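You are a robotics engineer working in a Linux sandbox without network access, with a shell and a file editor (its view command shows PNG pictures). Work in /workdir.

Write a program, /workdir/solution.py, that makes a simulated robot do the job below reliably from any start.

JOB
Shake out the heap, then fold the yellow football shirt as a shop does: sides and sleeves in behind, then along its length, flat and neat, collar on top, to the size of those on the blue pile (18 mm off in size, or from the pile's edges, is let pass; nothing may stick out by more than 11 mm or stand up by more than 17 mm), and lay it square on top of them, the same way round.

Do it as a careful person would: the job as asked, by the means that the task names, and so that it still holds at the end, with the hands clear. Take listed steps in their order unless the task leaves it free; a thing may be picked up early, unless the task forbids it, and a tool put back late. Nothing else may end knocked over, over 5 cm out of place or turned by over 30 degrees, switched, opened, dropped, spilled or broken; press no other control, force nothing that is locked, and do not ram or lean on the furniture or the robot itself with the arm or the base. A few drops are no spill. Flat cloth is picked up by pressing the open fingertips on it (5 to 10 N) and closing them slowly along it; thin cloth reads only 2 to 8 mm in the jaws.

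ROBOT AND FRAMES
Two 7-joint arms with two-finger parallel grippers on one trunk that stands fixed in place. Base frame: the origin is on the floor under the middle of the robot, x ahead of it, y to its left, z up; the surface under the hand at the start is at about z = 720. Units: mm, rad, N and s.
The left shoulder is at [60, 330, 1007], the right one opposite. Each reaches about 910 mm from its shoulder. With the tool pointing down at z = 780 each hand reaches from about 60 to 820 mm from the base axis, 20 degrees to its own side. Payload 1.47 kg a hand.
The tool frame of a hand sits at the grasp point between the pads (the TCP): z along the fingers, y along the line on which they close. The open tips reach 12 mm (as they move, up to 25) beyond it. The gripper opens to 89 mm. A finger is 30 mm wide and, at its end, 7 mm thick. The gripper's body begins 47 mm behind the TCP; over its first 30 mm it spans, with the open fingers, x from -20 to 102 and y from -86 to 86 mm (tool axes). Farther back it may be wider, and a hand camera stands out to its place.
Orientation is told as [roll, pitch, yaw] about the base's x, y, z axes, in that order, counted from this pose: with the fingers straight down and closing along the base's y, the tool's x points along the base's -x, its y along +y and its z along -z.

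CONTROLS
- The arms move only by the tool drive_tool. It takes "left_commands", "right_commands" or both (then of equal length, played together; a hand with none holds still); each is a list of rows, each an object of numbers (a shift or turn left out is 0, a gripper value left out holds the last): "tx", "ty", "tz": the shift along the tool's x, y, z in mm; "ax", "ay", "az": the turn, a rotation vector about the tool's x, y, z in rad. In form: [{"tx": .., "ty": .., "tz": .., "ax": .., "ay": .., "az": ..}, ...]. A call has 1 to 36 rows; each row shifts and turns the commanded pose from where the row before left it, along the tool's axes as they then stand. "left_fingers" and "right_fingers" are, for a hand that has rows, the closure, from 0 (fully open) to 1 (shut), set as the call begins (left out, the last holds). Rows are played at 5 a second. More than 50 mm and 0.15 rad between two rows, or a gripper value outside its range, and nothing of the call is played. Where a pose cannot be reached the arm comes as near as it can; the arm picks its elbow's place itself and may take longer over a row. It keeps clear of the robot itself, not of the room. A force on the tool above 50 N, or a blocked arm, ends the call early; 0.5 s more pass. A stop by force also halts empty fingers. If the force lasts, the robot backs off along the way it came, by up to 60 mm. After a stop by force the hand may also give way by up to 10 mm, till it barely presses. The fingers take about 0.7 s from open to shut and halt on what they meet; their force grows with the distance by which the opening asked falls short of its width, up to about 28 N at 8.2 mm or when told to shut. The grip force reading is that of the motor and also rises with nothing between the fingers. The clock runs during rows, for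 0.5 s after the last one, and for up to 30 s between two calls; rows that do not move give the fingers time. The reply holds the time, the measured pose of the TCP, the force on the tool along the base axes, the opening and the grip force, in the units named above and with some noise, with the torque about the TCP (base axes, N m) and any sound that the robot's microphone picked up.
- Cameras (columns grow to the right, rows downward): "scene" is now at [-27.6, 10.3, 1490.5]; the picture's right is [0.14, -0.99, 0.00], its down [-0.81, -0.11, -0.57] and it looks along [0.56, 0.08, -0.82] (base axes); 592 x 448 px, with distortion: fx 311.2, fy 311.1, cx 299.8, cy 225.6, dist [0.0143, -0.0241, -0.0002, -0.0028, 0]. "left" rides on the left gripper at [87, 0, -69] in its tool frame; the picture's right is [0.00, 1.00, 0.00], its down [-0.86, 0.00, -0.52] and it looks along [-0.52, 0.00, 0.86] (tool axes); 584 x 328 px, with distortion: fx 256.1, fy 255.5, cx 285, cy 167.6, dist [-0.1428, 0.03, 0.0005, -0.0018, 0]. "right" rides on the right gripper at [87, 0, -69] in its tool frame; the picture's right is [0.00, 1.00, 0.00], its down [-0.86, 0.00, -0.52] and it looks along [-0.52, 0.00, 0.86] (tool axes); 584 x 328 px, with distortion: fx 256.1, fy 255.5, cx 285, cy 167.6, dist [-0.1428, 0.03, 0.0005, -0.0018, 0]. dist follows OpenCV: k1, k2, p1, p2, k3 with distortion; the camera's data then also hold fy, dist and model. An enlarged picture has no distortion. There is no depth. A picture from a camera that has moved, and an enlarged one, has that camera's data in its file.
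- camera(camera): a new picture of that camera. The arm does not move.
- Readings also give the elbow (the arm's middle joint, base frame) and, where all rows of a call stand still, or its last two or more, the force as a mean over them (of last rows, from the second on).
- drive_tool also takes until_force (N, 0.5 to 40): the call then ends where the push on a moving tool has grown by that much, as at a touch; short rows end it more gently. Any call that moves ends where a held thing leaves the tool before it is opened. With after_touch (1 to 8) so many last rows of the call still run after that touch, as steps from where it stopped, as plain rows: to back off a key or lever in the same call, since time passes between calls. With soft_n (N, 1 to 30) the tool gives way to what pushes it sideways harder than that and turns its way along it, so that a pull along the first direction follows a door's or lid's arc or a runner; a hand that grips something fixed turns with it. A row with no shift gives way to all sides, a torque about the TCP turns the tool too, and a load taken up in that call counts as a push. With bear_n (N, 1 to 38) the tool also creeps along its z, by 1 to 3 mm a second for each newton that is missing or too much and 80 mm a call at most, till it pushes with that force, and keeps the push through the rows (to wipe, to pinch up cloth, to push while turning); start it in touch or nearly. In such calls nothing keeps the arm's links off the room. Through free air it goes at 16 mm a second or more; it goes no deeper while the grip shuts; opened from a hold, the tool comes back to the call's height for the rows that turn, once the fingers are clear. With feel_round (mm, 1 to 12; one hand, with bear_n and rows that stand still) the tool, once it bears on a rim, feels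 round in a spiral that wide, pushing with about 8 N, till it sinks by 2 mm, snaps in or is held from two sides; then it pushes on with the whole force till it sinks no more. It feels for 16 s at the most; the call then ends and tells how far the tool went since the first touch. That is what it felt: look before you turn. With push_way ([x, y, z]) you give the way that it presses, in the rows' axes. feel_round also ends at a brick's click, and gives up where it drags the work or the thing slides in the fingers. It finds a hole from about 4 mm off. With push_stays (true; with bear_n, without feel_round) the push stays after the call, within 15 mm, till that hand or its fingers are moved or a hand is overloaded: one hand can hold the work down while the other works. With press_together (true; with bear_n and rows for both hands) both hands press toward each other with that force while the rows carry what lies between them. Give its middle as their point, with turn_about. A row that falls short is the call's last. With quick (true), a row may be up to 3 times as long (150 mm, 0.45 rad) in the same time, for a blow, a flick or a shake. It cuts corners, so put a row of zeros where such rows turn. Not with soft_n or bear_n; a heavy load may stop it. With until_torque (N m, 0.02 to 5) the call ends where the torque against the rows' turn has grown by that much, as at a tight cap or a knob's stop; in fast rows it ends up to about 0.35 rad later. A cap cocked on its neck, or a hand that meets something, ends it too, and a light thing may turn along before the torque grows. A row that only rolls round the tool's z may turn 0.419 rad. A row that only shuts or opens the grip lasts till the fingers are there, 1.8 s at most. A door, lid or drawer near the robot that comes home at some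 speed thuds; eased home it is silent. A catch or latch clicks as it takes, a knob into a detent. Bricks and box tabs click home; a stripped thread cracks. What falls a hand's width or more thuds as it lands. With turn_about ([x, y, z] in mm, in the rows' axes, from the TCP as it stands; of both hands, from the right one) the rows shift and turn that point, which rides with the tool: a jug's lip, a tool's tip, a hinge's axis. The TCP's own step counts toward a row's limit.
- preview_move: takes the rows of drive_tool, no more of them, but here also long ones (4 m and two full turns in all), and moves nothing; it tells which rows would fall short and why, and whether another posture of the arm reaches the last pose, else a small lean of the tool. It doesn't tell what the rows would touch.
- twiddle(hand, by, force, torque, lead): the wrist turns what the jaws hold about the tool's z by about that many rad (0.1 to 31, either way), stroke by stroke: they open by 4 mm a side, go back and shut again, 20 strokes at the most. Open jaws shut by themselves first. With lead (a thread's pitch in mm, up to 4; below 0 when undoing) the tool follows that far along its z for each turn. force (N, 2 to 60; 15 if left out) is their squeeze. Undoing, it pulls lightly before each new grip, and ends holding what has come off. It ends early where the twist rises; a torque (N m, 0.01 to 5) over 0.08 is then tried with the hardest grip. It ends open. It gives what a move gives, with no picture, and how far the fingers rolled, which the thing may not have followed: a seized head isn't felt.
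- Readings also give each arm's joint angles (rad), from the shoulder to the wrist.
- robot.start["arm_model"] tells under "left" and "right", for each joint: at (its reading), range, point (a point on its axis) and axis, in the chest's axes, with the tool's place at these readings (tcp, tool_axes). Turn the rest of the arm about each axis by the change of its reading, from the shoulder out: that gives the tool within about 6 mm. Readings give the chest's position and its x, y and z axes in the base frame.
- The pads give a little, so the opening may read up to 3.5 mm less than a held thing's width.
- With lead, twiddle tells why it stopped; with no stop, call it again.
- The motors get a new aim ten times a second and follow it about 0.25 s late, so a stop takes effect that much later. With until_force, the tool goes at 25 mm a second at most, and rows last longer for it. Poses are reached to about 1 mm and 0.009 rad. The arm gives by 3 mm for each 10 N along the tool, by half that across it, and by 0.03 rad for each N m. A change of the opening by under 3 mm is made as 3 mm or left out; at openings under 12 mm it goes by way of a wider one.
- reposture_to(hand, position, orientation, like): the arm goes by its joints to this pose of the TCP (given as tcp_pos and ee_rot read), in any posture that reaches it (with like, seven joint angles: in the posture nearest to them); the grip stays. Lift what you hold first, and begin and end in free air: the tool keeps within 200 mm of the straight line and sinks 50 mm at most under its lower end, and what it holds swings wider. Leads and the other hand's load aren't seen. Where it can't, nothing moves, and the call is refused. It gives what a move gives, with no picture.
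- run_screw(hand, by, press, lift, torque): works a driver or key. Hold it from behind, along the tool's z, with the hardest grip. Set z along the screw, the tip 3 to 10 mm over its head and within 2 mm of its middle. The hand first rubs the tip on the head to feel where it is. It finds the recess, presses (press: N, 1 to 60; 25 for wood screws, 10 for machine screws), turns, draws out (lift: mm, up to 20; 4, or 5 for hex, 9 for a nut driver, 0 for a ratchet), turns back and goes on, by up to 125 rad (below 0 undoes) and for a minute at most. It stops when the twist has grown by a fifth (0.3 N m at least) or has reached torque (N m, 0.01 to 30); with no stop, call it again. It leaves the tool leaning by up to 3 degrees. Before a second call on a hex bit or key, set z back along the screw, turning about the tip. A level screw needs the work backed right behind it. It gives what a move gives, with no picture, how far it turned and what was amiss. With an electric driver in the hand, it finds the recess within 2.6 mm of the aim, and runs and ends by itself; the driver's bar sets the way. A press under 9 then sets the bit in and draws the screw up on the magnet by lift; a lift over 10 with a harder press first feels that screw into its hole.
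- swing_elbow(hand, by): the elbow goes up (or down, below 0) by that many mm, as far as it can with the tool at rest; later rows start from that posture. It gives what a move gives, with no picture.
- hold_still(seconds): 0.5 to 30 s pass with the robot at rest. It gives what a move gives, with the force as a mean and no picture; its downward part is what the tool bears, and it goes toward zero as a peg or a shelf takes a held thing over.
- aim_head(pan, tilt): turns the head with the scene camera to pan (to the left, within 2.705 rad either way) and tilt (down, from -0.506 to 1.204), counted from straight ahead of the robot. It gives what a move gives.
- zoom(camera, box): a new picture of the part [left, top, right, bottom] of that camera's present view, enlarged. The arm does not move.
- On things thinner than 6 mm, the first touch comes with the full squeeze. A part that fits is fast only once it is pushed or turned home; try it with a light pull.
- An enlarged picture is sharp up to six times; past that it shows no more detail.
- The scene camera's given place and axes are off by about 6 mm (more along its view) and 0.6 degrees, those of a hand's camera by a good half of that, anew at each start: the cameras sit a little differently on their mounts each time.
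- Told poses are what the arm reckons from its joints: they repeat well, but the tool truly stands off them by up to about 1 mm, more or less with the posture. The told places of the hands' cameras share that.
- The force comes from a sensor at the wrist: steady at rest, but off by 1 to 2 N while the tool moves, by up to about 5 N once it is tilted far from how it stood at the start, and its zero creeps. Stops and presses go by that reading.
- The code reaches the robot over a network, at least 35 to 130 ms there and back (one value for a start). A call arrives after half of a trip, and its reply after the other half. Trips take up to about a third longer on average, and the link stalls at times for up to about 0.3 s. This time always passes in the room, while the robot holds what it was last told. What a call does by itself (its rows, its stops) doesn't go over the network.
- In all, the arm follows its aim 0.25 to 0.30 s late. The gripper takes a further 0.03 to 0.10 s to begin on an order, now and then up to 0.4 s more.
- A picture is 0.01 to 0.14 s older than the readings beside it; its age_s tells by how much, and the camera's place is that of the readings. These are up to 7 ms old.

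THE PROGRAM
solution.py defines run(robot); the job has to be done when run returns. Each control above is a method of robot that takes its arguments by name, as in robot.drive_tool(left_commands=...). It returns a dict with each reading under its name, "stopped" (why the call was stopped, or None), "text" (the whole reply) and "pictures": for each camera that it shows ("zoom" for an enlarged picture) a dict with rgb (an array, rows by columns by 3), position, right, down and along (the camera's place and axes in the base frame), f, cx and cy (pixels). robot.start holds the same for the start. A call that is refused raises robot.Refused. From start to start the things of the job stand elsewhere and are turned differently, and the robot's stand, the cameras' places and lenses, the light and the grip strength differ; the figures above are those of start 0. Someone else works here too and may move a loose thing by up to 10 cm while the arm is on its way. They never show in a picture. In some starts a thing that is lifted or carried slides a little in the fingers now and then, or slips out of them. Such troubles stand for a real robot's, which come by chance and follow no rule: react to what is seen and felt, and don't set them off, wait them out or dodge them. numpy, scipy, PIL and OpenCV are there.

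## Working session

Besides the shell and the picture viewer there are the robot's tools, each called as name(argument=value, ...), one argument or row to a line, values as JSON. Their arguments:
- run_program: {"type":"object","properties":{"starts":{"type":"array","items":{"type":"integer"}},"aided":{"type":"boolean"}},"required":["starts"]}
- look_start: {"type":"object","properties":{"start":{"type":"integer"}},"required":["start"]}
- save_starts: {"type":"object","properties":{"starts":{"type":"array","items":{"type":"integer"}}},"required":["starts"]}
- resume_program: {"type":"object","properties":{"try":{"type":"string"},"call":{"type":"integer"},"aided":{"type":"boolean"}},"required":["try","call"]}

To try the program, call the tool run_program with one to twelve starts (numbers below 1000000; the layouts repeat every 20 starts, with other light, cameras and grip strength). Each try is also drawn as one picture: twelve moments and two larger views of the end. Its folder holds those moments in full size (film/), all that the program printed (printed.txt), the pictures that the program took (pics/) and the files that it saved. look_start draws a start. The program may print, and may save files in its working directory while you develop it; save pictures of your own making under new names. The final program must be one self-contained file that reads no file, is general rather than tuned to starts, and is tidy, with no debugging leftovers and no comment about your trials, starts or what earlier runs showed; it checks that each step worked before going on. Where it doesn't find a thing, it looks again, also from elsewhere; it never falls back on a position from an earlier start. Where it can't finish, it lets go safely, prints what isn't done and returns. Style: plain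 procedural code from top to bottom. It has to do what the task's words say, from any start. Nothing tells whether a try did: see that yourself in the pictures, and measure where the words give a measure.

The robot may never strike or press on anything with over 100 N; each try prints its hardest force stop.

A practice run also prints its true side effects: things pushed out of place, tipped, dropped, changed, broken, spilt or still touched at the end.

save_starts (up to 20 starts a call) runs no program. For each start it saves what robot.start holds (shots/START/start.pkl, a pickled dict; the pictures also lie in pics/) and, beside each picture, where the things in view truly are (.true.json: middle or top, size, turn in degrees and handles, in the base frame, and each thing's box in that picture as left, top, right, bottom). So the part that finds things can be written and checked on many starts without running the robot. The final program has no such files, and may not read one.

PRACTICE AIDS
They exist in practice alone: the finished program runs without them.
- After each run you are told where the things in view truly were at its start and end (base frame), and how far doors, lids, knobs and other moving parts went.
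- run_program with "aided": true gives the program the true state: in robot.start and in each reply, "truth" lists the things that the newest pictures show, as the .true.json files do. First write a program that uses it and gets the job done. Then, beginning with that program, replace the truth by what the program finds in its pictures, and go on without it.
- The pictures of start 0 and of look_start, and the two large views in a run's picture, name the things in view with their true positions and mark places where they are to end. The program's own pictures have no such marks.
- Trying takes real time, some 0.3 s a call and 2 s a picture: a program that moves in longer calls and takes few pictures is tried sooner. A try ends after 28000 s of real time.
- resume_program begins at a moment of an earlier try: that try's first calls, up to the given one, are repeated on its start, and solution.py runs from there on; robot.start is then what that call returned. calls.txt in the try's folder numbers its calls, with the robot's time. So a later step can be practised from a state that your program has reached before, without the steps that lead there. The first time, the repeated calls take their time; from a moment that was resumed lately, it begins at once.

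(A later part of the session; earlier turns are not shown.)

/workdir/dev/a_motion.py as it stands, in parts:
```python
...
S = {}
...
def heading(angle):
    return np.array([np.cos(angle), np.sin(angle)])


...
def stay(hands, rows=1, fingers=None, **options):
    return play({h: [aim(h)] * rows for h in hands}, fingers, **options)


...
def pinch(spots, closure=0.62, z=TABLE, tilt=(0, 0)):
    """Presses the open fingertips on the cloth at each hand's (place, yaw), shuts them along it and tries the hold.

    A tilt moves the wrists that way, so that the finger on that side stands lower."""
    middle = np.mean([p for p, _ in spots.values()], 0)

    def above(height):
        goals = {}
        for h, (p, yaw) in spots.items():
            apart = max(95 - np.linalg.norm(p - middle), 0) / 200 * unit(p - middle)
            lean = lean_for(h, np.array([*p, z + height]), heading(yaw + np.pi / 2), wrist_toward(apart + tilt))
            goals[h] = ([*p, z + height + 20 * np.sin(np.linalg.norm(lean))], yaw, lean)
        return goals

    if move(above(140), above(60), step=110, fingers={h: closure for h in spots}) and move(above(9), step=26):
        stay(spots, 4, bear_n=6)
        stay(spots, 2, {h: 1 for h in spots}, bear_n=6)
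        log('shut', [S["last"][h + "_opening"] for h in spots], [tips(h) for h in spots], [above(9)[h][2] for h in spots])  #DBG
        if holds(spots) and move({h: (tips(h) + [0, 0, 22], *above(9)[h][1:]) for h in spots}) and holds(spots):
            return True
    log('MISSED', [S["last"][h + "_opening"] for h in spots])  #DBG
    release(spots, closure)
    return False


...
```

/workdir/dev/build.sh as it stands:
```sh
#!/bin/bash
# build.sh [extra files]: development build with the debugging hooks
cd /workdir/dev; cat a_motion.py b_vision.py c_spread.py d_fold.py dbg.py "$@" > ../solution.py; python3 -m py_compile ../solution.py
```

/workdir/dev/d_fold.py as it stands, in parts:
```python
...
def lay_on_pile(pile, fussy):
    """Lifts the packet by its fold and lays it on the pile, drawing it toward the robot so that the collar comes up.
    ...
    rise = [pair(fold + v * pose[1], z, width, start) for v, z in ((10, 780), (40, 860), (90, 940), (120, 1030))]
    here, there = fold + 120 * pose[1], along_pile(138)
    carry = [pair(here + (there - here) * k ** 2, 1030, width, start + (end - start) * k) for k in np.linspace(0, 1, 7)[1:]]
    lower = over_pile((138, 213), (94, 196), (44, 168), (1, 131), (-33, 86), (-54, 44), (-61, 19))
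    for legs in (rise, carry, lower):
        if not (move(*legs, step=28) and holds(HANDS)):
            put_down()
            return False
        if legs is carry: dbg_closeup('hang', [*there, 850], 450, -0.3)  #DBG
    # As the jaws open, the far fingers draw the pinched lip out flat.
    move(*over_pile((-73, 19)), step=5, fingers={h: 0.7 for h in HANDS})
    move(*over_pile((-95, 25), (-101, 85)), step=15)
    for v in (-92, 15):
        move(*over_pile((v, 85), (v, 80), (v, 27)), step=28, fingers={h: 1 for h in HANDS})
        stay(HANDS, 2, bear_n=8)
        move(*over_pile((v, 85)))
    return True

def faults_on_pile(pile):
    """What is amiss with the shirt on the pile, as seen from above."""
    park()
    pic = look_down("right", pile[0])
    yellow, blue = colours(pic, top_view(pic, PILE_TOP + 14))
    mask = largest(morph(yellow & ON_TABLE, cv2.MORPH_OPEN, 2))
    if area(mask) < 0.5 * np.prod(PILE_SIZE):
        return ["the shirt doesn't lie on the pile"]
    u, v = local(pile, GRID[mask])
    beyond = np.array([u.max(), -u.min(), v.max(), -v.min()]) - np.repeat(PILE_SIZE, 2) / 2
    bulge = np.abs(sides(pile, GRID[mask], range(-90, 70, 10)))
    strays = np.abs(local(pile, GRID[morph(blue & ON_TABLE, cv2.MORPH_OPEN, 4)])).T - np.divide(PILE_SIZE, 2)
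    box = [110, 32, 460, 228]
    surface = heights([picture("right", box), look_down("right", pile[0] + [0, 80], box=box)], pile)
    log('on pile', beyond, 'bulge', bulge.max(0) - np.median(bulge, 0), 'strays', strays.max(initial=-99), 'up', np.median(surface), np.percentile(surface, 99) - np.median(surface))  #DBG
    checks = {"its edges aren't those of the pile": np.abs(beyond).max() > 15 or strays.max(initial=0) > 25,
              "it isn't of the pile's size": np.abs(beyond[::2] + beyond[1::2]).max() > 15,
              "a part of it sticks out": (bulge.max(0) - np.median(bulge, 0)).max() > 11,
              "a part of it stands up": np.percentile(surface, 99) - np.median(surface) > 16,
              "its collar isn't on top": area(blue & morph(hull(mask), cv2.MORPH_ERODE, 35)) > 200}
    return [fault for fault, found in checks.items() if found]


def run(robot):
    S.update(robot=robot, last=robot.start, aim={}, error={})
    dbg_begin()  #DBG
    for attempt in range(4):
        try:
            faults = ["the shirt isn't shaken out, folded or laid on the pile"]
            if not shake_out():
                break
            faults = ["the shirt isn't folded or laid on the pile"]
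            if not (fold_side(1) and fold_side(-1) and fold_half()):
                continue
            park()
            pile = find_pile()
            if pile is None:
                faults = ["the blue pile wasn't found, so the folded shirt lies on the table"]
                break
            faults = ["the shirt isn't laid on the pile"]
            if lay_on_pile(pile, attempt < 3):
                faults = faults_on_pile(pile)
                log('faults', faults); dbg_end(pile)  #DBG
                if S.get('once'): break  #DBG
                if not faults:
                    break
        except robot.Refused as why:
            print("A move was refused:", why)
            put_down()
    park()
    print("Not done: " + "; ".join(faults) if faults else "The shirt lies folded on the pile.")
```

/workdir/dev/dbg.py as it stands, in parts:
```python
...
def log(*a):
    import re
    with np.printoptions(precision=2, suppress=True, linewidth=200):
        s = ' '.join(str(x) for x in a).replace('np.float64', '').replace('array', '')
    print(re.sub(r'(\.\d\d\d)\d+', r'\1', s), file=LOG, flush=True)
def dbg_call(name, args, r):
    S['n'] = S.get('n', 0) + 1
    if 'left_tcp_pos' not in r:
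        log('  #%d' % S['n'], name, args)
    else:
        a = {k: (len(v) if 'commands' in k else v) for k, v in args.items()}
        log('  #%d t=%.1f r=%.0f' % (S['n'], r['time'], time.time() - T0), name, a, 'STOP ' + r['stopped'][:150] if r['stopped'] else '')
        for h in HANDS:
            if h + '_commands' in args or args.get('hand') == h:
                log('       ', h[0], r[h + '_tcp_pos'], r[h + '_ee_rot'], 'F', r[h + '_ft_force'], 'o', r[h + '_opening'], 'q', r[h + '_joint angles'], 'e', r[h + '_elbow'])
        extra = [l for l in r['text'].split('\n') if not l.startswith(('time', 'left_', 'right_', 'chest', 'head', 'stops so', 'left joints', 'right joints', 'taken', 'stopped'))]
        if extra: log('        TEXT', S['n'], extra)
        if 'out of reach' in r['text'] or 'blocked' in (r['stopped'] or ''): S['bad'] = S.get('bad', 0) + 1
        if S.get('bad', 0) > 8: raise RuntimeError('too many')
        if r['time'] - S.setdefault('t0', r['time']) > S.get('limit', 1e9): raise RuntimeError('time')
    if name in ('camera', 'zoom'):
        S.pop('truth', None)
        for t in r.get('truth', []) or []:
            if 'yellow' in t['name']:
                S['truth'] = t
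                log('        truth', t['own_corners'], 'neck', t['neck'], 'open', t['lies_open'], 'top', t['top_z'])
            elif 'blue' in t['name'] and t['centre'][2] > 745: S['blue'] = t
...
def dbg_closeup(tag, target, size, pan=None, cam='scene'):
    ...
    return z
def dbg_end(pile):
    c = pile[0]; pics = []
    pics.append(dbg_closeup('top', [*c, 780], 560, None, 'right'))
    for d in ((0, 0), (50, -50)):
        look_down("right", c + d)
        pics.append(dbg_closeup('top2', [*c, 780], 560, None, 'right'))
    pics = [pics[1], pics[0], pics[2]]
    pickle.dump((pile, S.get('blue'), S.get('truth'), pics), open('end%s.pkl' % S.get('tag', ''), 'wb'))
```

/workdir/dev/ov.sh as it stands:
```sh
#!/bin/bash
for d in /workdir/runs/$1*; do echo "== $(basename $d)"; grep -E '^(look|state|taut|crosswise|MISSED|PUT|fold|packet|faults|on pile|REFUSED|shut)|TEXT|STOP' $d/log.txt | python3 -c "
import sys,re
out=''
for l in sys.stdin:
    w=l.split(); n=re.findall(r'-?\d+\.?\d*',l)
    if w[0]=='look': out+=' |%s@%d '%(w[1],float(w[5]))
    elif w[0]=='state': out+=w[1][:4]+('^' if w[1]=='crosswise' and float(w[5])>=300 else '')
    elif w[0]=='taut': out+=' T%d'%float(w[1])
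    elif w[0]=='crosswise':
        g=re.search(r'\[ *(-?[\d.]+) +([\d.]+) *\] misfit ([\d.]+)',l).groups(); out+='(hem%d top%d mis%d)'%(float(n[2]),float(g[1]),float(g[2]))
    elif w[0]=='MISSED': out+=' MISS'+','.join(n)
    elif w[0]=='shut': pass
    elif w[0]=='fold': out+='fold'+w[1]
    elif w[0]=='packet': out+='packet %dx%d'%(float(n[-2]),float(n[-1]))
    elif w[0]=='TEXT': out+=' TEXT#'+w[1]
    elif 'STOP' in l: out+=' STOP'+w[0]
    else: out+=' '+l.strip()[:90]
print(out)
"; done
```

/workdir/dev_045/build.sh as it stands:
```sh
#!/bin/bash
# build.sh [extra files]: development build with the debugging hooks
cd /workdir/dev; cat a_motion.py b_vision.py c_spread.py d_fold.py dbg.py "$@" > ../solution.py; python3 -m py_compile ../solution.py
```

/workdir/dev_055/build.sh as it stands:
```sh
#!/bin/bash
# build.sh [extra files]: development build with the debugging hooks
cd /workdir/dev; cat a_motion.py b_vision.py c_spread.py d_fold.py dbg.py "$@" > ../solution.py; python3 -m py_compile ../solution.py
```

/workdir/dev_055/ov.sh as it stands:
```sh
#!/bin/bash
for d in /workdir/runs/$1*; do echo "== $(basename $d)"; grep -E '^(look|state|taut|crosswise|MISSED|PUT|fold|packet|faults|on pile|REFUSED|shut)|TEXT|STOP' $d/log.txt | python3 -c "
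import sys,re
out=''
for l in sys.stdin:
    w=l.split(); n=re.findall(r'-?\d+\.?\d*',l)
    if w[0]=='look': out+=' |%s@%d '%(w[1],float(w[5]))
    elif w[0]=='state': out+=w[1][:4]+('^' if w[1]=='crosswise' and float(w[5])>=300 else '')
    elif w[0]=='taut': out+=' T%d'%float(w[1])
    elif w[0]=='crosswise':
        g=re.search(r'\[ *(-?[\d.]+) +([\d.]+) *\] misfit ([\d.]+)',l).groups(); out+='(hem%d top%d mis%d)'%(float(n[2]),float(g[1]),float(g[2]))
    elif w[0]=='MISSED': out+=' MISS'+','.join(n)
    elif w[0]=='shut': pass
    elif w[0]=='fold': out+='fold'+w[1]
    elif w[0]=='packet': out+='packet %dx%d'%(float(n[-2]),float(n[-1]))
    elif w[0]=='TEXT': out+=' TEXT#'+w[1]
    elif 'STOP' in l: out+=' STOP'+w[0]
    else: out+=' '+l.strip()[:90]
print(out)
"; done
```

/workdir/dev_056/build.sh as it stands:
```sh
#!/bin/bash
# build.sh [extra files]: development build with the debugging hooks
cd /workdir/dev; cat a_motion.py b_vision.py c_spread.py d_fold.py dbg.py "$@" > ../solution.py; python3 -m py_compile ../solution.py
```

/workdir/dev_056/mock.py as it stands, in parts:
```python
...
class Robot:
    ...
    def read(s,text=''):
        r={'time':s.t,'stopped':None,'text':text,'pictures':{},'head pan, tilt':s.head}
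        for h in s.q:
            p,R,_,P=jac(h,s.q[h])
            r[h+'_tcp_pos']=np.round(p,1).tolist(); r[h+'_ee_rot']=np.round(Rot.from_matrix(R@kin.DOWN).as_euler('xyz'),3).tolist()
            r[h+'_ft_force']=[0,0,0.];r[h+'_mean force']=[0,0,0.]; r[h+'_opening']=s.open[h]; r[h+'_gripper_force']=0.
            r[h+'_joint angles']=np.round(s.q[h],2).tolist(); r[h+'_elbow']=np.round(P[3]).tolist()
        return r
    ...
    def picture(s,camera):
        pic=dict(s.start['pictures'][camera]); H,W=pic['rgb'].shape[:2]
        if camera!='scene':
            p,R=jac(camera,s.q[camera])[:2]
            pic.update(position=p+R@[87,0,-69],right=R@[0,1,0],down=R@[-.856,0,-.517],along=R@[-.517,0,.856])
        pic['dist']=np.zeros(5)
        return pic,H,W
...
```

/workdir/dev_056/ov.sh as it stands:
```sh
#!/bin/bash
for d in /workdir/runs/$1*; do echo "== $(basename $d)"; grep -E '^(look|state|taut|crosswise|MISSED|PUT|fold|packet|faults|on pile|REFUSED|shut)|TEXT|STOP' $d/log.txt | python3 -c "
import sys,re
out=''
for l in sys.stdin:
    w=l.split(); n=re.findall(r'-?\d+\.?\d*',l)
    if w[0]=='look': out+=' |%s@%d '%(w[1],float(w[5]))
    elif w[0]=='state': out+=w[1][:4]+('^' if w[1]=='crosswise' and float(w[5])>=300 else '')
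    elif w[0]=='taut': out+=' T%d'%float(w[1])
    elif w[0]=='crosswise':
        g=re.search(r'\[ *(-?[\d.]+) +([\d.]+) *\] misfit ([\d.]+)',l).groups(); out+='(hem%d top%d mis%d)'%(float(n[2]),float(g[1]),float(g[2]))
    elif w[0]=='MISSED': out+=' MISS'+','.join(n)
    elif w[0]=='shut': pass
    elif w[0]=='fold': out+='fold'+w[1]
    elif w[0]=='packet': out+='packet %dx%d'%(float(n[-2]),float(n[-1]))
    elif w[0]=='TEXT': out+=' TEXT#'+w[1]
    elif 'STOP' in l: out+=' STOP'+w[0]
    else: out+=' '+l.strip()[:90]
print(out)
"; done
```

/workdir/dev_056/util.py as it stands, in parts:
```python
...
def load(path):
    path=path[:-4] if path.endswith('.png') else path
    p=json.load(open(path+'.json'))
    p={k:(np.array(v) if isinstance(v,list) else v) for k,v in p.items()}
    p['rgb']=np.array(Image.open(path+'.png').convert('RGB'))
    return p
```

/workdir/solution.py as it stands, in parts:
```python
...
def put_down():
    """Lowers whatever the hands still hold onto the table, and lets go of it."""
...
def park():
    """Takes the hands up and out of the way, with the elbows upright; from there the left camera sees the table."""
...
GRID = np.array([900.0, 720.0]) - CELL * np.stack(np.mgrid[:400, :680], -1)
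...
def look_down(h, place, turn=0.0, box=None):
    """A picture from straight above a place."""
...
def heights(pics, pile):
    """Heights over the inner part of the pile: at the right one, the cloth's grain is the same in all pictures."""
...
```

```bash
cd /workdir/dev; cp -r /workdir/dev /workdir/dev_058; python3 - <<'E'
import re
s=open('a_motion.py').read()
s=s.replace("stay(spots, 4, bear_n=6)","stay(spots, 4, bear_n=8)").replace("{h: 1 for h in spots}, bear_n=6)","{h: 1 for h in spots}, bear_n=8)")
open('a_motion.py','w').write(s)
s=open('d_fold.py').read()
s=s.replace("        if legs is carry: dbg_closeup('hang', [*there, 850], 450, -0.3)  #DBG\n","")
s=s.replace("log('faults', faults); dbg_end(pile)  #DBG","log('faults', faults)  #DBG")
s=s.replace("""    surface = heights([picture("right", box), look_down("right", pile[0] + [0, 80], box=box)], pile)
""","""    pics = [picture("right", box), look_down("right", pile[0] + [0, 80], box=box)]
    surface = heights(pics, pile)
    dbg_end(pile, pics + [pic])  #DBG
""")
open('d_fold.py','w').write(s)
s=open('dbg.py').read()
s=s[:s.index('def dbg_end')]+"""def dbg_end(pile, pics):
    S['ends'] = S.get('ends', 0) + 1
    pickle.dump((pile, S.get('blue'), S.get('truth'), pics), open('end%d.pkl' % S['ends'], 'wb'))
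"""
s=s.replace("        if S.get('bad', 0) > 8: raise RuntimeError('too many')\n","")
open('dbg.py','w').write(s)
E
./build.sh
cat > mocklay.py <<'E'
import sys; sys.path.insert(0,'/workdir/dev')
import mock, numpy as np, os, importlib.util, cv2
from PIL import Image
t=np.array(Image.open('/workdir/runs/056_start61/v13.png').convert('RGB')); t[t.sum(-1)==0]=150
os.system('rm -rf /tmp/mock; mkdir -p /tmp/mock'); os.chdir('/tmp/mock')
spec=importlib.util.spec_from_file_location('sol','/workdir/solution.py'); m=importlib.util.module_from_spec(spec); spec.loader.exec_module(m)
for x,y,deg in ((602,-393,0),(602,-393,10),(450,-380,-10)):
    r=mock.Robot(0,[t]); m.S.update(robot=r,last=r.start,aim={},error={})
    pile=(np.array([x,y],float), m.heading(np.radians(deg)))
    print(m.lay_on_pile(pile,True))
t2=np.full_like(t,150); c=((m.GRID[0,0]-pile[0])/2).astype(int)
t2[c[0]-66:c[0]+66,c[1]-57:c[1]+57]=np.random.randint(0,30,(132,114,3))+(170,140,20); r.tex=[t2]
print(m.faults_on_pile(pile))
E
timeout 300 python3 mocklay.py; grep -E '^(on pile|packet)' /tmp/mock/log.txt
```

```text
True
True
True
["its edges aren't those of the pile", "it isn't of the pile's size", 'a part of it sticks out', 'a part of it stands up']
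packet (([507.77, 318.09]), ([-0.11,  0.99])) [(207.727), (237.544)]
packet (([507.77, 318.09]), ([-0.11,  0.99])) [(207.727), (237.544)]
packet (([507.77, 318.09]), ([-0.11,  0.99])) [(207.727), (237.544)]
on pile [12.78 15.09 13.22 11.6 ] bulge [13.02 13.37] strays -99.0 up 801.5 39.0
```

```bash
cd /workdir/runs; for d in 056_*; do echo $d $(grep -o 't=[0-9.]* r=[0-9]*' $d/log.txt | tail -1) $(stat -c %y $d/log.txt | cut -c12-19); done; for s in 2 4 8 9 11 12 15 16 17 1 5 10; do python3 - <<E
import json,glob
f=glob.glob('/workdir/shots/$s/pics/*scene*.true.json')[0]
d=json.load(open(f))
d=d if isinstance(d,list) else d.get('things',d)
print($s,[(t['name'][:12],t.get('centre'),t.get('yaw')) for t in d if 'shirt' in t['name']])
E
done
```

```text
056_start60 t=505.1 r=3642 19:54:02
056_start61 t=455.4 r=3127 19:45:50
056_start63 t=816.4 r=5306 20:21:47
056_start65 t=665.3 r=4392 20:06:58
056_start66 t=594.3 r=4435 20:07:13
056_start67 t=480.0 r=3441 19:50:38
056_start69 t=883.1 r=5588 20:26:52
056_start70 t=884.0 r=5389 20:23:37
056_start73 t=571.9 r=3771 19:56:09
056_start74 t=481.0 r=3574 19:53:22
056_start78 t=455.0 r=3092 19:45:19
056_start79 t=440.7 r=3155 19:45:56
2 [('yellow footb', [451.0, 50.0, 755.0], None), ('folded blue ', [458.0, -218.0, 751.0], -99.0), ('folded blue ', [455.0, -232.0, 730.0], -101.0)]
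4 [('yellow footb', [469.0, 70.0, 755.0], None), ('folded blue ', [462.0, -209.0, 751.0], -65.0), ('folded blue ', [464.0, -216.0, 730.0], -68.0)]
8 [('yellow footb', [469.0, 70.0, 755.0], None), ('folded blue ', [549.0, -232.0, 751.0], -80.0), ('folded blue ', [551.0, -233.0, 730.0], -83.0)]
9 [('yellow footb', [469.0, 70.0, 755.0], None), ('folded blue ', [602.0, -393.0, 751.0], -86.0)]
11 [('yellow footb', [451.0, 50.0, 755.0], None), ('folded blue ', [471.0, -205.0, 751.0], -74.0), ('folded blue ', [474.0, -206.0, 730.0], -77.0)]
12 [('yellow footb', [469.0, 70.0, 755.0], None), ('folded blue ', [566.0, -215.0, 751.0], -89.0), ('folded blue ', [564.0, -223.0, 730.0], -92.0)]
15 [('yellow footb', [451.0, 50.0, 755.0], None), ('folded blue ', [446.0, -213.0, 751.0], -91.0), ('folded blue ', [444.0, -222.0, 730.0], -93.0)]
16 [('yellow footb', [469.0, 70.0, 755.0], None), ('folded blue ', [474.0, -233.0, 751.0], -79.0), ('folded blue ', [477.0, -235.0, 730.0], -81.0)]
17 [('yellow footb', [451.0, 50.0, 755.0], None), ('folded blue ', [436.0, -213.0, 751.0], -65.0), ('folded blue ', [438.0, -221.0, 730.0], -67.0)]
1 [('yellow footb', [451.0, 50.0, 755.0], None), ('folded blue ', [509.0, -215.0, 751.0], -93.0), ('folded blue ', [506.0, -226.0, 730.0], -95.0)]
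5 [('yellow footb', [469.0, 70.0, 755.0], None), ('folded blue ', [530.0, -375.0, 751.0], -88.0), ('folded blue ', [528.0, -382.0, 730.0], -91.0)]
10 [('yellow footb', [469.0, 70.0, 755.0], None), ('folded blue ', [485.0, -308.0, 751.0], -83.0), ('folded blue ', [487.0, -311.0, 730.0], -85.0)]
```

```bash
cd /workdir/dev; cat > lim.py <<'E'
S['limit'] = 980
_run = run
def run(robot):
    try:
        _run(robot)
    except RuntimeError:
        S['limit'] = 1e9
        put_down(); park()
        print("Not done: out of time")
E
./build.sh lim.py; tail -12 ../solution.py
```

```text
def dbg_end(pile, pics):
    S['ends'] = S.get('ends', 0) + 1
    pickle.dump((pile, S.get('blue'), S.get('truth'), pics), open('end%d.pkl' % S['ends'], 'wb'))
S['limit'] = 980
_run = run
def run(robot):
    try:
        _run(robot)
    except RuntimeError:
        S['limit'] = 1e9
        put_down(); park()
        print("Not done: out of time")
```

run_program(
  starts=[82,84,88,89,91,92,95,96,97,81,85,90],
)

```text
start 82: the program ran to its end; ended at 708 s after 393 calls; force stops 0; side effects: none; picture: runs/059_start82/film.png
truly, at the start (base frame, mm): yellow football shirt middle [451.0, 50.0, 755.0], its own corners (two of the hem, then the upper outer ends) [[532.0, 45.0, 722.0], [456.0, 27.0, 721.0], [434.0, 148.0, 721.0], [512.0, -23.0, 723.0]], the middle of its top edge [360.0, 103.0, 721.0], 17% lying open; folded blue shirt middle [458.0, -218.0, 751.0], turned -99.0 degrees; folded blue shirt middle [455.0, -232.0, 730.0], turned -101.0 degrees
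truly, at the end (base frame, mm): yellow football shirt middle [449.0, -221.0, 773.0], its own corners (two of the hem, then the upper outer ends) [[583.0, -178.0, 779.0], [575.0, -299.0, 767.0], [486.0, -231.0, 766.0], [466.0, -260.0, 774.0]], the middle of its top edge [562.0, -241.0, 769.0], 27% lying open; folded blue shirt middle [458.0, -218.0, 751.0], turned -99.0 degrees; folded blue shirt middle [455.0, -232.0, 730.0], turned -101.0 degrees
The shirt lies folded on the pile.

start 84: the program ran to its end; ended at 531 s after 291 calls; force stops 0; side effects: none; picture: runs/059_start84/film.png
truly, at the start (base frame, mm): yellow football shirt middle [469.0, 70.0, 755.0], its own corners (two of the hem, then the upper outer ends) [[388.0, 74.0, 722.0], [464.0, 93.0, 721.0], [486.0, -28.0, 721.0], [408.0, 143.0, 723.0]], the middle of its top edge [560.0, 17.0, 721.0], 17% lying open; folded blue shirt middle [462.0, -209.0, 751.0], turned -65.0 degrees; folded blue shirt middle [464.0, -216.0, 730.0], turned -68.0 degrees
truly, at the end (base frame, mm): yellow football shirt middle [442.0, -219.0, 774.0], its own corners (two of the hem, then the upper outer ends) [[530.0, -120.0, 770.0], [587.0, -215.0, 772.0], [491.0, -212.0, 767.0], [462.0, -244.0, 783.0]], the middle of its top edge [543.0, -166.0, 777.0], 27% lying open; folded blue shirt middle [462.0, -209.0, 751.0], turned -65.0 degrees; folded blue shirt middle [464.0, -216.0, 730.0], turned -68.0 degrees
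The shirt lies folded on the pile.

start 88: the program ran to its end; ended at 609 s after 335 calls; force stops 0; side effects: none; picture: runs/059_start88/film.png
truly, at the start (base frame, mm): yellow football shirt middle [469.0, 70.0, 755.0], its own corners (two of the hem, then the upper outer ends) [[388.0, 74.0, 722.0], [464.0, 93.0, 721.0], [486.0, -28.0, 721.0], [408.0, 143.0, 723.0]], the middle of its top edge [560.0, 17.0, 721.0], 17% lying open; folded blue shirt middle [549.0, -232.0, 751.0], turned -80.0 degrees; folded blue shirt middle [551.0, -233.0, 730.0], turned -83.0 degrees
truly, at the end (base frame, mm): yellow football shirt middle [538.0, -241.0, 775.0], its own corners (two of the hem, then the upper outer ends) [[655.0, -167.0, 764.0], [675.0, -249.0, 773.0], [588.0, -231.0, 772.0], [568.0, -284.0, 774.0]], the middle of its top edge [644.0, -213.0, 770.0], 25% lying open; folded blue shirt middle [549.0, -232.0, 751.0], turned -80.0 degrees; folded blue shirt middle [551.0, -233.0, 730.0], turned -83.0 degrees
The shirt lies folded on the pile.

start 89: the program ran to its end; ended at 342 s after 187 calls; force stops 0; side effects: none; picture: runs/059_start89/film.png
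truly, at the start (base frame, mm): yellow football shirt middle [469.0, 70.0, 755.0], its own corners (two of the hem, then the upper outer ends) [[388.0, 74.0, 722.0], [464.0, 93.0, 721.0], [486.0, -28.0, 721.0], [408.0, 143.0, 723.0]], the middle of its top edge [560.0, 17.0, 721.0], 17% lying open; folded blue shirt middle [602.0, -393.0, 751.0], turned -86.0 degrees
truly, at the end (base frame, mm): yellow football shirt middle [581.0, -396.0, 774.0], its own corners (two of the hem, then the upper outer ends) [[698.0, -349.0, 772.0], [715.0, -443.0, 770.0], [620.0, -394.0, 772.0], [612.0, -425.0, 777.0]], the middle of its top edge [696.0, -377.0, 774.0], 26% lying open; folded blue shirt middle [602.0, -393.0, 751.0], turned -86.0 degrees
The shirt lies folded on the pile.

start 91: the program ran to its end; ended at 991 s after 531 calls; force stops 0; side effects: none; picture: runs/059_start91/film.png
truly, at the start (base frame, mm): yellow football shirt middle [451.0, 50.0, 755.0], its own corners (two of the hem, then the upper outer ends) [[532.0, 45.0, 722.0], [456.0, 27.0, 721.0], [434.0, 148.0, 721.0], [512.0, -23.0, 723.0]], the middle of its top edge [360.0, 103.0, 721.0], 17% lying open; folded blue shirt middle [471.0, -205.0, 751.0], turned -74.0 degrees; folded blue shirt middle [474.0, -206.0, 730.0], turned -77.0 degrees
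truly, at the end (base frame, mm): yellow football shirt middle [486.0, 156.0, 727.0], its own corners (two of the hem, then the upper outer ends) [[665.0, -46.0, 722.0], [313.0, -52.0, 724.0], [223.0, 230.0, 721.0], [754.0, 209.0, 729.0]], the middle of its top edge [490.0, 292.0, 723.0], 70% lying open; folded blue shirt middle [471.0, -204.0, 751.0], turned -74.0 degrees; folded blue shirt middle [474.0, -206.0, 730.0], turned -77.0 degrees
Not done: out of time

start 92: the program ran to its end; ended at 479 s after 266 calls; force stops 0; side effects: none; picture: runs/059_start92/film.png
truly, at the start (base frame, mm): yellow football shirt middle [469.0, 70.0, 755.0], its own corners (two of the hem, then the upper outer ends) [[388.0, 75.0, 722.0], [464.0, 93.0, 721.0], [486.0, -28.0, 721.0], [408.0, 143.0, 723.0]], the middle of its top edge [560.0, 17.0, 721.0], 17% lying open; folded blue shirt middle [566.0, -215.0, 751.0], turned -89.0 degrees; folded blue shirt middle [564.0, -223.0, 730.0], turned -92.0 degrees
truly, at the end (base frame, mm): yellow football shirt middle [551.0, -222.0, 774.0], its own corners (two of the hem, then the upper outer ends) [[676.0, -169.0, 771.0], [684.0, -266.0, 772.0], [549.0, -188.0, 776.0], [582.0, -255.0, 774.0]], the middle of its top edge [668.0, -207.0, 773.0], 26% lying open; folded blue shirt middle [566.0, -215.0, 751.0], turned -89.0 degrees; folded blue shirt middle [564.0, -223.0, 730.0], turned -92.0 degrees
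The shirt lies folded on the pile.

start 95: the program ran to its end; ended at 990 s after 544 calls; force stops 0; side effects: none; picture: runs/059_start95/film.png
truly, at the start (base frame, mm): yellow football shirt middle [451.0, 50.0, 755.0], its own corners (two of the hem, then the upper outer ends) [[532.0, 45.0, 722.0], [456.0, 27.0, 721.0], [434.0, 148.0, 721.0], [512.0, -23.0, 723.0]], the middle of its top edge [360.0, 103.0, 721.0], 17% lying open; folded blue shirt middle [446.0, -213.0, 751.0], turned -91.0 degrees; folded blue shirt middle [444.0, -222.0, 730.0], turned -93.0 degrees
truly, at the end (base frame, mm): yellow football shirt middle [489.0, 164.0, 727.0], its own corners (two of the hem, then the upper outer ends) [[662.0, -17.0, 734.0], [330.0, -31.0, 728.0], [220.0, 202.0, 742.0], [758.0, 189.0, 735.0]], the middle of its top edge [494.0, 268.0, 726.0], 61% lying open; folded blue shirt middle [446.0, -213.0, 751.0], turned -91.0 degrees; folded blue shirt middle [444.0, -222.0, 730.0], turned -93.0 degrees
Not done: out of time

start 96: the program ran to its end; ended at 993 s after 515 calls; force stops 0; side effects: none; picture: runs/059_start96/film.png
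truly, at the start (base frame, mm): yellow football shirt middle [469.0, 70.0, 755.0], its own corners (two of the hem, then the upper outer ends) [[388.0, 74.0, 722.0], [464.0, 93.0, 721.0], [486.0, -28.0, 721.0], [408.0, 143.0, 723.0]], the middle of its top edge [560.0, 17.0, 721.0], 17% lying open; folded blue shirt middle [474.0, -233.0, 751.0], turned -79.0 degrees; folded blue shirt middle [477.0, -235.0, 730.0], turned -81.0 degrees
truly, at the end (base frame, mm): yellow football shirt middle [489.0, 155.0, 727.0], its own corners (two of the hem, then the upper outer ends) [[339.0, -33.0, 723.0], [644.0, -42.0, 727.0], [757.0, 212.0, 734.0], [216.0, 203.0, 732.0]], the middle of its top edge [490.0, 267.0, 723.0], 63% lying open; folded blue shirt middle [474.0, -233.0, 751.0], turned -79.0 degrees; folded blue shirt middle [477.0, -235.0, 730.0], turned -81.0 degrees
Not done: out of time

start 97: the program ran to its end; ended at 398 s after 231 calls; force stops 0; side effects: none; picture: runs/059_start97/film.png
truly, at the start (base frame, mm): yellow football shirt middle [451.0, 50.0, 755.0], its own corners (two of the hem, then the upper outer ends) [[532.0, 45.0, 722.0], [456.0, 27.0, 721.0], [434.0, 148.0, 721.0], [512.0, -23.0, 723.0]], the middle of its top edge [360.0, 103.0, 721.0], 17% lying open; folded blue shirt middle [436.0, -213.0, 751.0], turned -65.0 degrees; folded blue shirt middle [438.0, -221.0, 730.0], turned -67.0 degrees
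truly, at the end (base frame, mm): yellow football shirt middle [429.0, -217.0, 774.0], its own corners (two of the hem, then the upper outer ends) [[507.0, -94.0, 767.0], [573.0, -208.0, 763.0], [431.0, -177.0, 766.0], [465.0, -255.0, 775.0]], the middle of its top edge [529.0, -159.0, 773.0], 27% lying open; folded blue shirt middle [436.0, -213.0, 751.0], turned -65.0 degrees; folded blue shirt middle [438.0, -221.0, 730.0], turned -67.0 degrees
The shirt lies folded on the pile.

start 81: the program ran to its end; ended at 440 s after 253 calls; force stops 0; side effects: none; picture: runs/059_start81/film.png
truly, at the start (base frame, mm): yellow football shirt middle [451.0, 50.0, 755.0], its own corners (two of the hem, then the upper outer ends) [[532.0, 45.0, 722.0], [456.0, 27.0, 721.0], [434.0, 148.0, 721.0], [512.0, -23.0, 723.0]], the middle of its top edge [360.0, 103.0, 721.0], 17% lying open; folded blue shirt middle [509.0, -215.0, 751.0], turned -93.0 degrees; folded blue shirt middle [506.0, -226.0, 730.0], turned -95.0 degrees
truly, at the end (base frame, mm): yellow football shirt middle [495.0, -226.0, 774.0], its own corners (two of the hem, then the upper outer ends) [[613.0, -177.0, 768.0], [616.0, -267.0, 766.0], [549.0, -182.0, 770.0], [500.0, -249.0, 784.0]], the middle of its top edge [614.0, -231.0, 768.0], 26% lying open; folded blue shirt middle [509.0, -215.0, 751.0], turned -93.0 degrees; folded blue shirt middle [506.0, -226.0, 730.0], turned -95.0 degrees
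The shirt lies folded on the pile.

start 85: the program ran to its end; ended at 650 s after 346 calls; force stops 0; side effects: none; picture: runs/059_start85/film.png
truly, at the start (base frame, mm): yellow football shirt middle [469.0, 70.0, 755.0], its own corners (two of the hem, then the upper outer ends) [[388.0, 74.0, 722.0], [464.0, 93.0, 721.0], [486.0, -28.0, 721.0], [408.0, 143.0, 723.0]], the middle of its top edge [560.0, 17.0, 721.0], 17% lying open; folded blue shirt middle [530.0, -375.0, 751.0], turned -88.0 degrees; folded blue shirt middle [528.0, -382.0, 730.0], turned -91.0 degrees
truly, at the end (base frame, mm): yellow football shirt middle [523.0, -381.0, 774.0], its own corners (two of the hem, then the upper outer ends) [[642.0, -297.0, 782.0], [656.0, -449.0, 754.0], [589.0, -397.0, 767.0], [530.0, -410.0, 781.0]], the middle of its top edge [636.0, -389.0, 770.0], 28% lying open; folded blue shirt middle [530.0, -375.0, 751.0], turned -88.0 degrees; folded blue shirt middle [528.0, -382.0, 730.0], turned -91.0 degrees
The shirt lies folded on the pile.

start 90: the program ran to its end; ended at 345 s after 185 calls; force stops 0; side effects: none; picture: runs/059_start90/film.png
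truly, at the start (base frame, mm): yellow football shirt middle [469.0, 70.0, 755.0], its own corners (two of the hem, then the upper outer ends) [[388.0, 74.0, 722.0], [464.0, 93.0, 721.0], [486.0, -28.0, 721.0], [408.0, 143.0, 723.0]], the middle of its top edge [560.0, 17.0, 721.0], 17% lying open; folded blue shirt middle [485.0, -308.0, 751.0], turned -83.0 degrees; folded blue shirt middle [487.0, -311.0, 730.0], turned -85.0 degrees
truly, at the end (base frame, mm): yellow football shirt middle [471.0, -313.0, 774.0], its own corners (two of the hem, then the upper outer ends) [[596.0, -262.0, 770.0], [607.0, -366.0, 772.0], [492.0, -264.0, 773.0], [473.0, -344.0, 784.0]], the middle of its top edge [590.0, -301.0, 772.0], 27% lying open; folded blue shirt middle [485.0, -308.0, 751.0], turned -83.0 degrees; folded blue shirt middle [487.0, -311.0, 730.0], turned -85.0 degrees
The shirt lies folded on the pile.
```

```bash
cd /workdir/dev; ./ov.sh 059; python3 judge.py 059
```

```text
== 059_start81
 |1@7  |2@17 heap |3@43 lift |4@66 draw T564 |5@99 away T558 |6@138 cros^(hem-26 top298 mis87) T564 |7@179 away T521 |8@226 cros(hem-52 top344 mis64) MISS0.0,3.9 |9@245 cros(hem-54 top350 mis62) MISS0.0,3.9 |10@268 cros(hem-52 top350 mis62) |11@295 cros(hem-48 top470 mis12) |12@299 fold1 |13@321 fold-1 |14@349  |15@391 packet 193x241 on pile [ 11.51 -12.76  -0.24   2.59] bulge [1.47 6.97] strays -99.0 up 792.5 12.0 faults []
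== 059_start82
 |1@7  |2@19 heap |3@45 lift |4@70 draw T533 |5@106 away |6@134 draw T526 |7@176 away |8@202 draw T524 |9@242 away T530 |10@286 cros(hem-7 top276 mis100) T564 |11@329 away T535 |12@372 cros(hem-41 top300 mis85) T564 |13@412 away T564 |14@453 cros(hem-34 top270 mis99) T564 |15@489 away T558 |16@535 cros(hem-45 top338 mis66) |17@561 cros(hem-44 top473 mis14) |18@564 fold1 |19@586 fold-1 |20@612  |21@658 packet 202x254 on pile [ 0.31 -5.19  6.38 -4.35] bulge [1.95 5.92] strays -99.0 up 776.0 10.5 faults []
== 059_start84
 |1@7  |2@17 heap |3@50 lift |4@77 draw T544 |5@116 away |6@147 draw T555 |7@183 away T529 |8@231 cros^(hem-45 top324 mis75) T564 |9@270 away T525 |10@312 cros(hem-50 top342 mis65) MISS0.3,4.0 |11@337 cros(hem-51 top346 mis63) MISS0.3,2.5 |12@356 cros(hem-50 top347 mis63) |13@386 cros(hem-44 top471 mis10) |14@389 fold1 |15@411 fold-1 |16@436  |17@479 packet 201x253 on pile [-1.57  5.56 -2.07 10.46] bulge [2.92 1.08] strays -9.485 up 791.0 10.5 faults []
== 059_start85
 |1@7  |2@20 heap |3@52 lift |4@77 draw T530 |5@113 away |6@138 draw T563 |7@180 away T534 |8@224 cros^(hem-27 top319 mis76) T564 |9@262 away T550 |10@304 cros(hem-48 top350 mis60) MISS0.0,4.0 |11@328 cros(hem-48 top358 mis58) MISS0.0,4.0 |12@354 cros(hem-48 top358 mis57) STOP#193 MISS0.0,3.1 |13@382 cros(hem-48 top360 mis56) T564 |14@422 away T550 |15@465 cros(hem-49 top312 mis80) |16@495 cros(hem-42 top472 mis12) |17@499 fold1 |18@526 fold-1 |19@553  |20@598 packet 205x257 on pile [13.5 -2.5 -2.   4. ] bulge [2. 7.] strays -99.0 up 783.5 7.5 faults []
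== 059_start88
 |1@6  |2@17 heap |3@47 lift |4@71 draw TEXT#43 MISS33.6,34.4 TEXT#45 |5@84 draw TEXT#50 MISS34.0,34.4 TEXT#52 |6@99 draw |7@123 draw T553 |8@159 away |9@185 draw T550 |10@230 away |11@260 draw T564 |12@300 away T550 |13@346 cros^(hem-38 top310 mis82) T564 |14@384 away T550 |15@430 cros(hem-42 top331 mis70) |16@459 cros(hem-38 top469 mis8) |17@463 fold1 |18@485 fold-1 |19@513  |20@560 packet 193x248 on pile [-2.77 -8.85  1.2   1.54] bulge [6.73 1.77] strays -99.0 up 783.5 10.5 faults []
== 059_start89
 |1@7  |2@19 heap |3@49 lift |4@76 draw T564 |5@110 away T550 |6@156 cros(hem-36 top341 mis65) |7@186 cros(hem-30 top465 mis10) |8@190 fold1 |9@218 fold-1 |10@245  |11@291 packet 203x244 on pile [ 1.4   3.56 -2.79 12.7 ] bulge [5.59 3.43] strays -10.241 up 785.0 9.0 faults []
== 059_start90
 |1@7  |2@18 heap |3@45 lift |4@73 draw T564 |5@114 away T550 |6@165 cros(hem-54 top328 mis77) |7@194 cros(hem-46 top480 mis12) |8@198 fold1 |9@226 fold-1 |10@252  |11@293 packet 209x249 on pile [ 8.47 -6.11  1.92  0.59] bulge [1.21 3.09] strays -99.0 up 788.0 7.5 faults []
== 059_start91
 |1@7  |2@20 heap |3@51 lift |4@75 draw T515 |5@114 away |6@142 draw T513 |7@182 away |8@210 draw T564 |9@252 away |10@278 draw T558 |11@316 away |12@341 draw T564 |13@378 away T535 |14@420 cros^(hem-48 top309 mis82) T564 |15@458 away T550 |16@507 cros(hem-53 top349 mis61) MISS0.0,4.4 |17@534 cros(hem-47 top344 mis64) |18@558 cros(hem-43 top472 mis12) |19@562 fold1 |20@589 fold-1 |21@619  |22@662 packet 221x249 on pile [ 4.69 12.78 -0.21  2.37] bulge [3.51 3.46] strays -99.0 up 789.5 10.5 faults ["it isn't of the pile's size"] |23@714  STOP#392 |24@745 heap |25@772 lift |26@799 draw T548 |27@837 away T550 |28@880 cros^(hem-19 top303 mis84) T564 |29@917 away T538 |30@965 cros(hem-55 top350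 mis62) MISS0.0,4.0 PUT DOWN [26.8, 26.8] [([583.95, 268.14, 840.  ]), ([ 380.1 , -230.45, 1060.4 ])]
== 059_start92
 |1@7  |2@18 heap |3@47 lift |4@71 draw T513 |5@109 away |6@134 draw T554 |7@173 away T537 |8@219 cros^(hem-33 top292 mis91) T564 |9@260 away T550 |10@305 cros(hem-45 top345 mis63) |11@328 cros(hem-44 top474 mis16) |12@331 fold1 |13@353 fold-1 |14@383  |15@429 packet 207x251 on pile [-0.93 -3.09 -3.1   0.86] bulge [4.25 6.19] strays -99.0 up 779.0 10.5 faults []
== 059_start95
 |1@6  |2@18 heap |3@45 lift |4@70 draw T534 |5@104 away |6@129 draw T525 |7@166 away |8@192 draw T564 |9@228 away T527 |10@270 cros(hem-56 top349 mis63) STOP#161 MISS0.0,3.2 |11@294 cros(hem-56 top349 mis60) MISS0.0,4.1 |12@319 cros(hem-57 top352 mis61) |13@348 cros(hem-43 top471 mis10) |14@353 fold1 |15@379 fold-1 |16@408  |17@451 packet 203x248 on pile [ 8.5 -3.5 -3.   3. ] bulge [ 5. 12.] strays -99.0 up 786.5 10.5 faults ['a part of it sticks out'] |18@499  STOP#288 |19@531 heap |20@560 lift |21@586 draw T535 |22@618 away |23@649 draw T521 |24@690 away |25@715 draw T482 |26@757 away |27@788 draw T551 |28@827 away T538 |29@869 cros^(hem-54 top319 mis77) T564 |30@910 away T516 |31@942 away T538 PUT DOWN [34.0, 34.0] [([747., 205., 840.]), ([ 379.7 , -230.15, 1060.3 ])]
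== 059_start96
 |1@7  |2@19 heap |3@53 lift |4@84 draw T564 |5@119 away T550 |6@172 cros(hem-49 top346 mis64) |7@198 cros(hem-43 top463 mis12) |8@202 fold1 |9@227 fold-1 |10@255  |11@302 packet 217x256 on pile [15.7   8.64  9.04 -2.33] bulge [7.84 3.14] strays -99.0 up 782.0 10.5 faults ["its edges aren't those of the pile", "it isn't of the pile's size"] |12@357  STOP#194 |13@387 heap |14@411 lift |15@437 draw T564 |16@481 away T530 |17@530 cros^(hem-59 top318 mis76) T564 |18@572 away T530 |19@618 cros(hem-56 top351 mis61) |20@646 cros(hem-46 top472 mis13) |21@650 fold1 |22@675 fold-1 |23@700  |24@738 packet 214x242 on pile [-1.75  5.31  9.63 -8.02] bulge [ 3.92 11.18] strays -99.0 up 785.0 7.5 faults ['a part of it sticks out'] |25@796  STOP#424 |26@828 heap |27@860 lift |28@887 draw T564 |29@928 away T550 |30@975 cros^(hem-44 top320 mis76) PUT DOWN [34.6, 33.8] [([228.39, 195.67, 733.36]), ([640.7, -41.8, 729. ])]
== 059_start97
 |1@7  |2@17 heap |3@42 lift |4@65 draw T564 |5@105 away T550 |6@146 cros^(hem-41 top298 mis88) T564 |7@182 away T550 |8@227 cros(hem-50 top344 mis64) |9@255 cros(hem-49 top478 mis12) |10@258 fold1 |11@280 fold-1 |12@304  |13@348 packet 200x252 on pile [-2.64  8.09  6.56 -2.38] bulge [10.73  0.89] strays -99.0 up 786.5 10.5 faults []
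059_start811  206 x 234  turn -0.5 | L -16 R +6 near -7 far -4 | out L 2 R 5 n 4  z med 793 top 835 | pile est off u 0 v 0 0.0
059_start821  209 x 248  turn 0.0 | L -6 R -0 near -4 far +7 | out L 1 R 5 n 3  z med 776 top 788 | pile est off u 0 v 0 0.0
059_start841  210 x 246  turn 5.3 | L +0 R -6 near +7 far -6 | out L 4 R 2 n 4  z med 792 top 804 | pile est off u 0 v 0 0.0
059_start851  223 x 244  turn 1.1 | L -4 R +12 near +2 far -3 | out L 3 R 8 n 7  z med 784 top 829 | pile est off u 0 v 0 0.0
059_start881  200 x 244  turn 3.4 | L -10 R -6 near -2 far +1 | out L 5 R 2 n 3  z med 784 top 829 | pile est off u 0 v 0 0.0
059_start891  213 x 247  turn 2.8 | L -0 R -2 near +6 far -4 | out L 7 R 2 n 5  z med 787 top 832 | pile est off u 0 v 0 0.0
059_start901  210 x 241  turn 0.0 | L -10 R +4 near -3 far -1 | out L 3 R 3 n 2  z med 788 top 796 | pile est off u 0 v 0 0.0
059_start911  222 x 242  turn 2.6 | L +6 R -0 near -1 far -2 | out L 2 R 5 n 3  z med 790 top 802 | pile est off u 0 v 0 0.0
059_start921  210 x 241  turn 3.9 | L -2 R -4 near +0 far -4 | out L 5 R 3 n 13  z med 780 top 835 | pile est off u 0 v 0 0.0
059_start951  215 x 239  turn 1.8 | L -8 R +6 near -2 far -4 | out L 6 R 12 n 9  z med 787 top 832 | pile est off u 0 v 0 0.0
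059_start961  232 x 248  turn 0.0 | L +4 R +12 near -5 far +8 | out L 5 R 3 n 4  z med 784 top 822 | pile est off u 0 v 0 0.0
059_start962  214 x 244  turn 1.9 | L +4 R -6 near -11 far +10 | out L 4 R 9 n 3  z med 786 top 822 | pile est off u 0 v 0 0.0
059_start971  214 x 242  turn 3.5 | L +4 R -6 near -5 far +2 | out L 7 R 2 n 4  z med 787 top 832 | pile est off u 0 v 0 0.0
```

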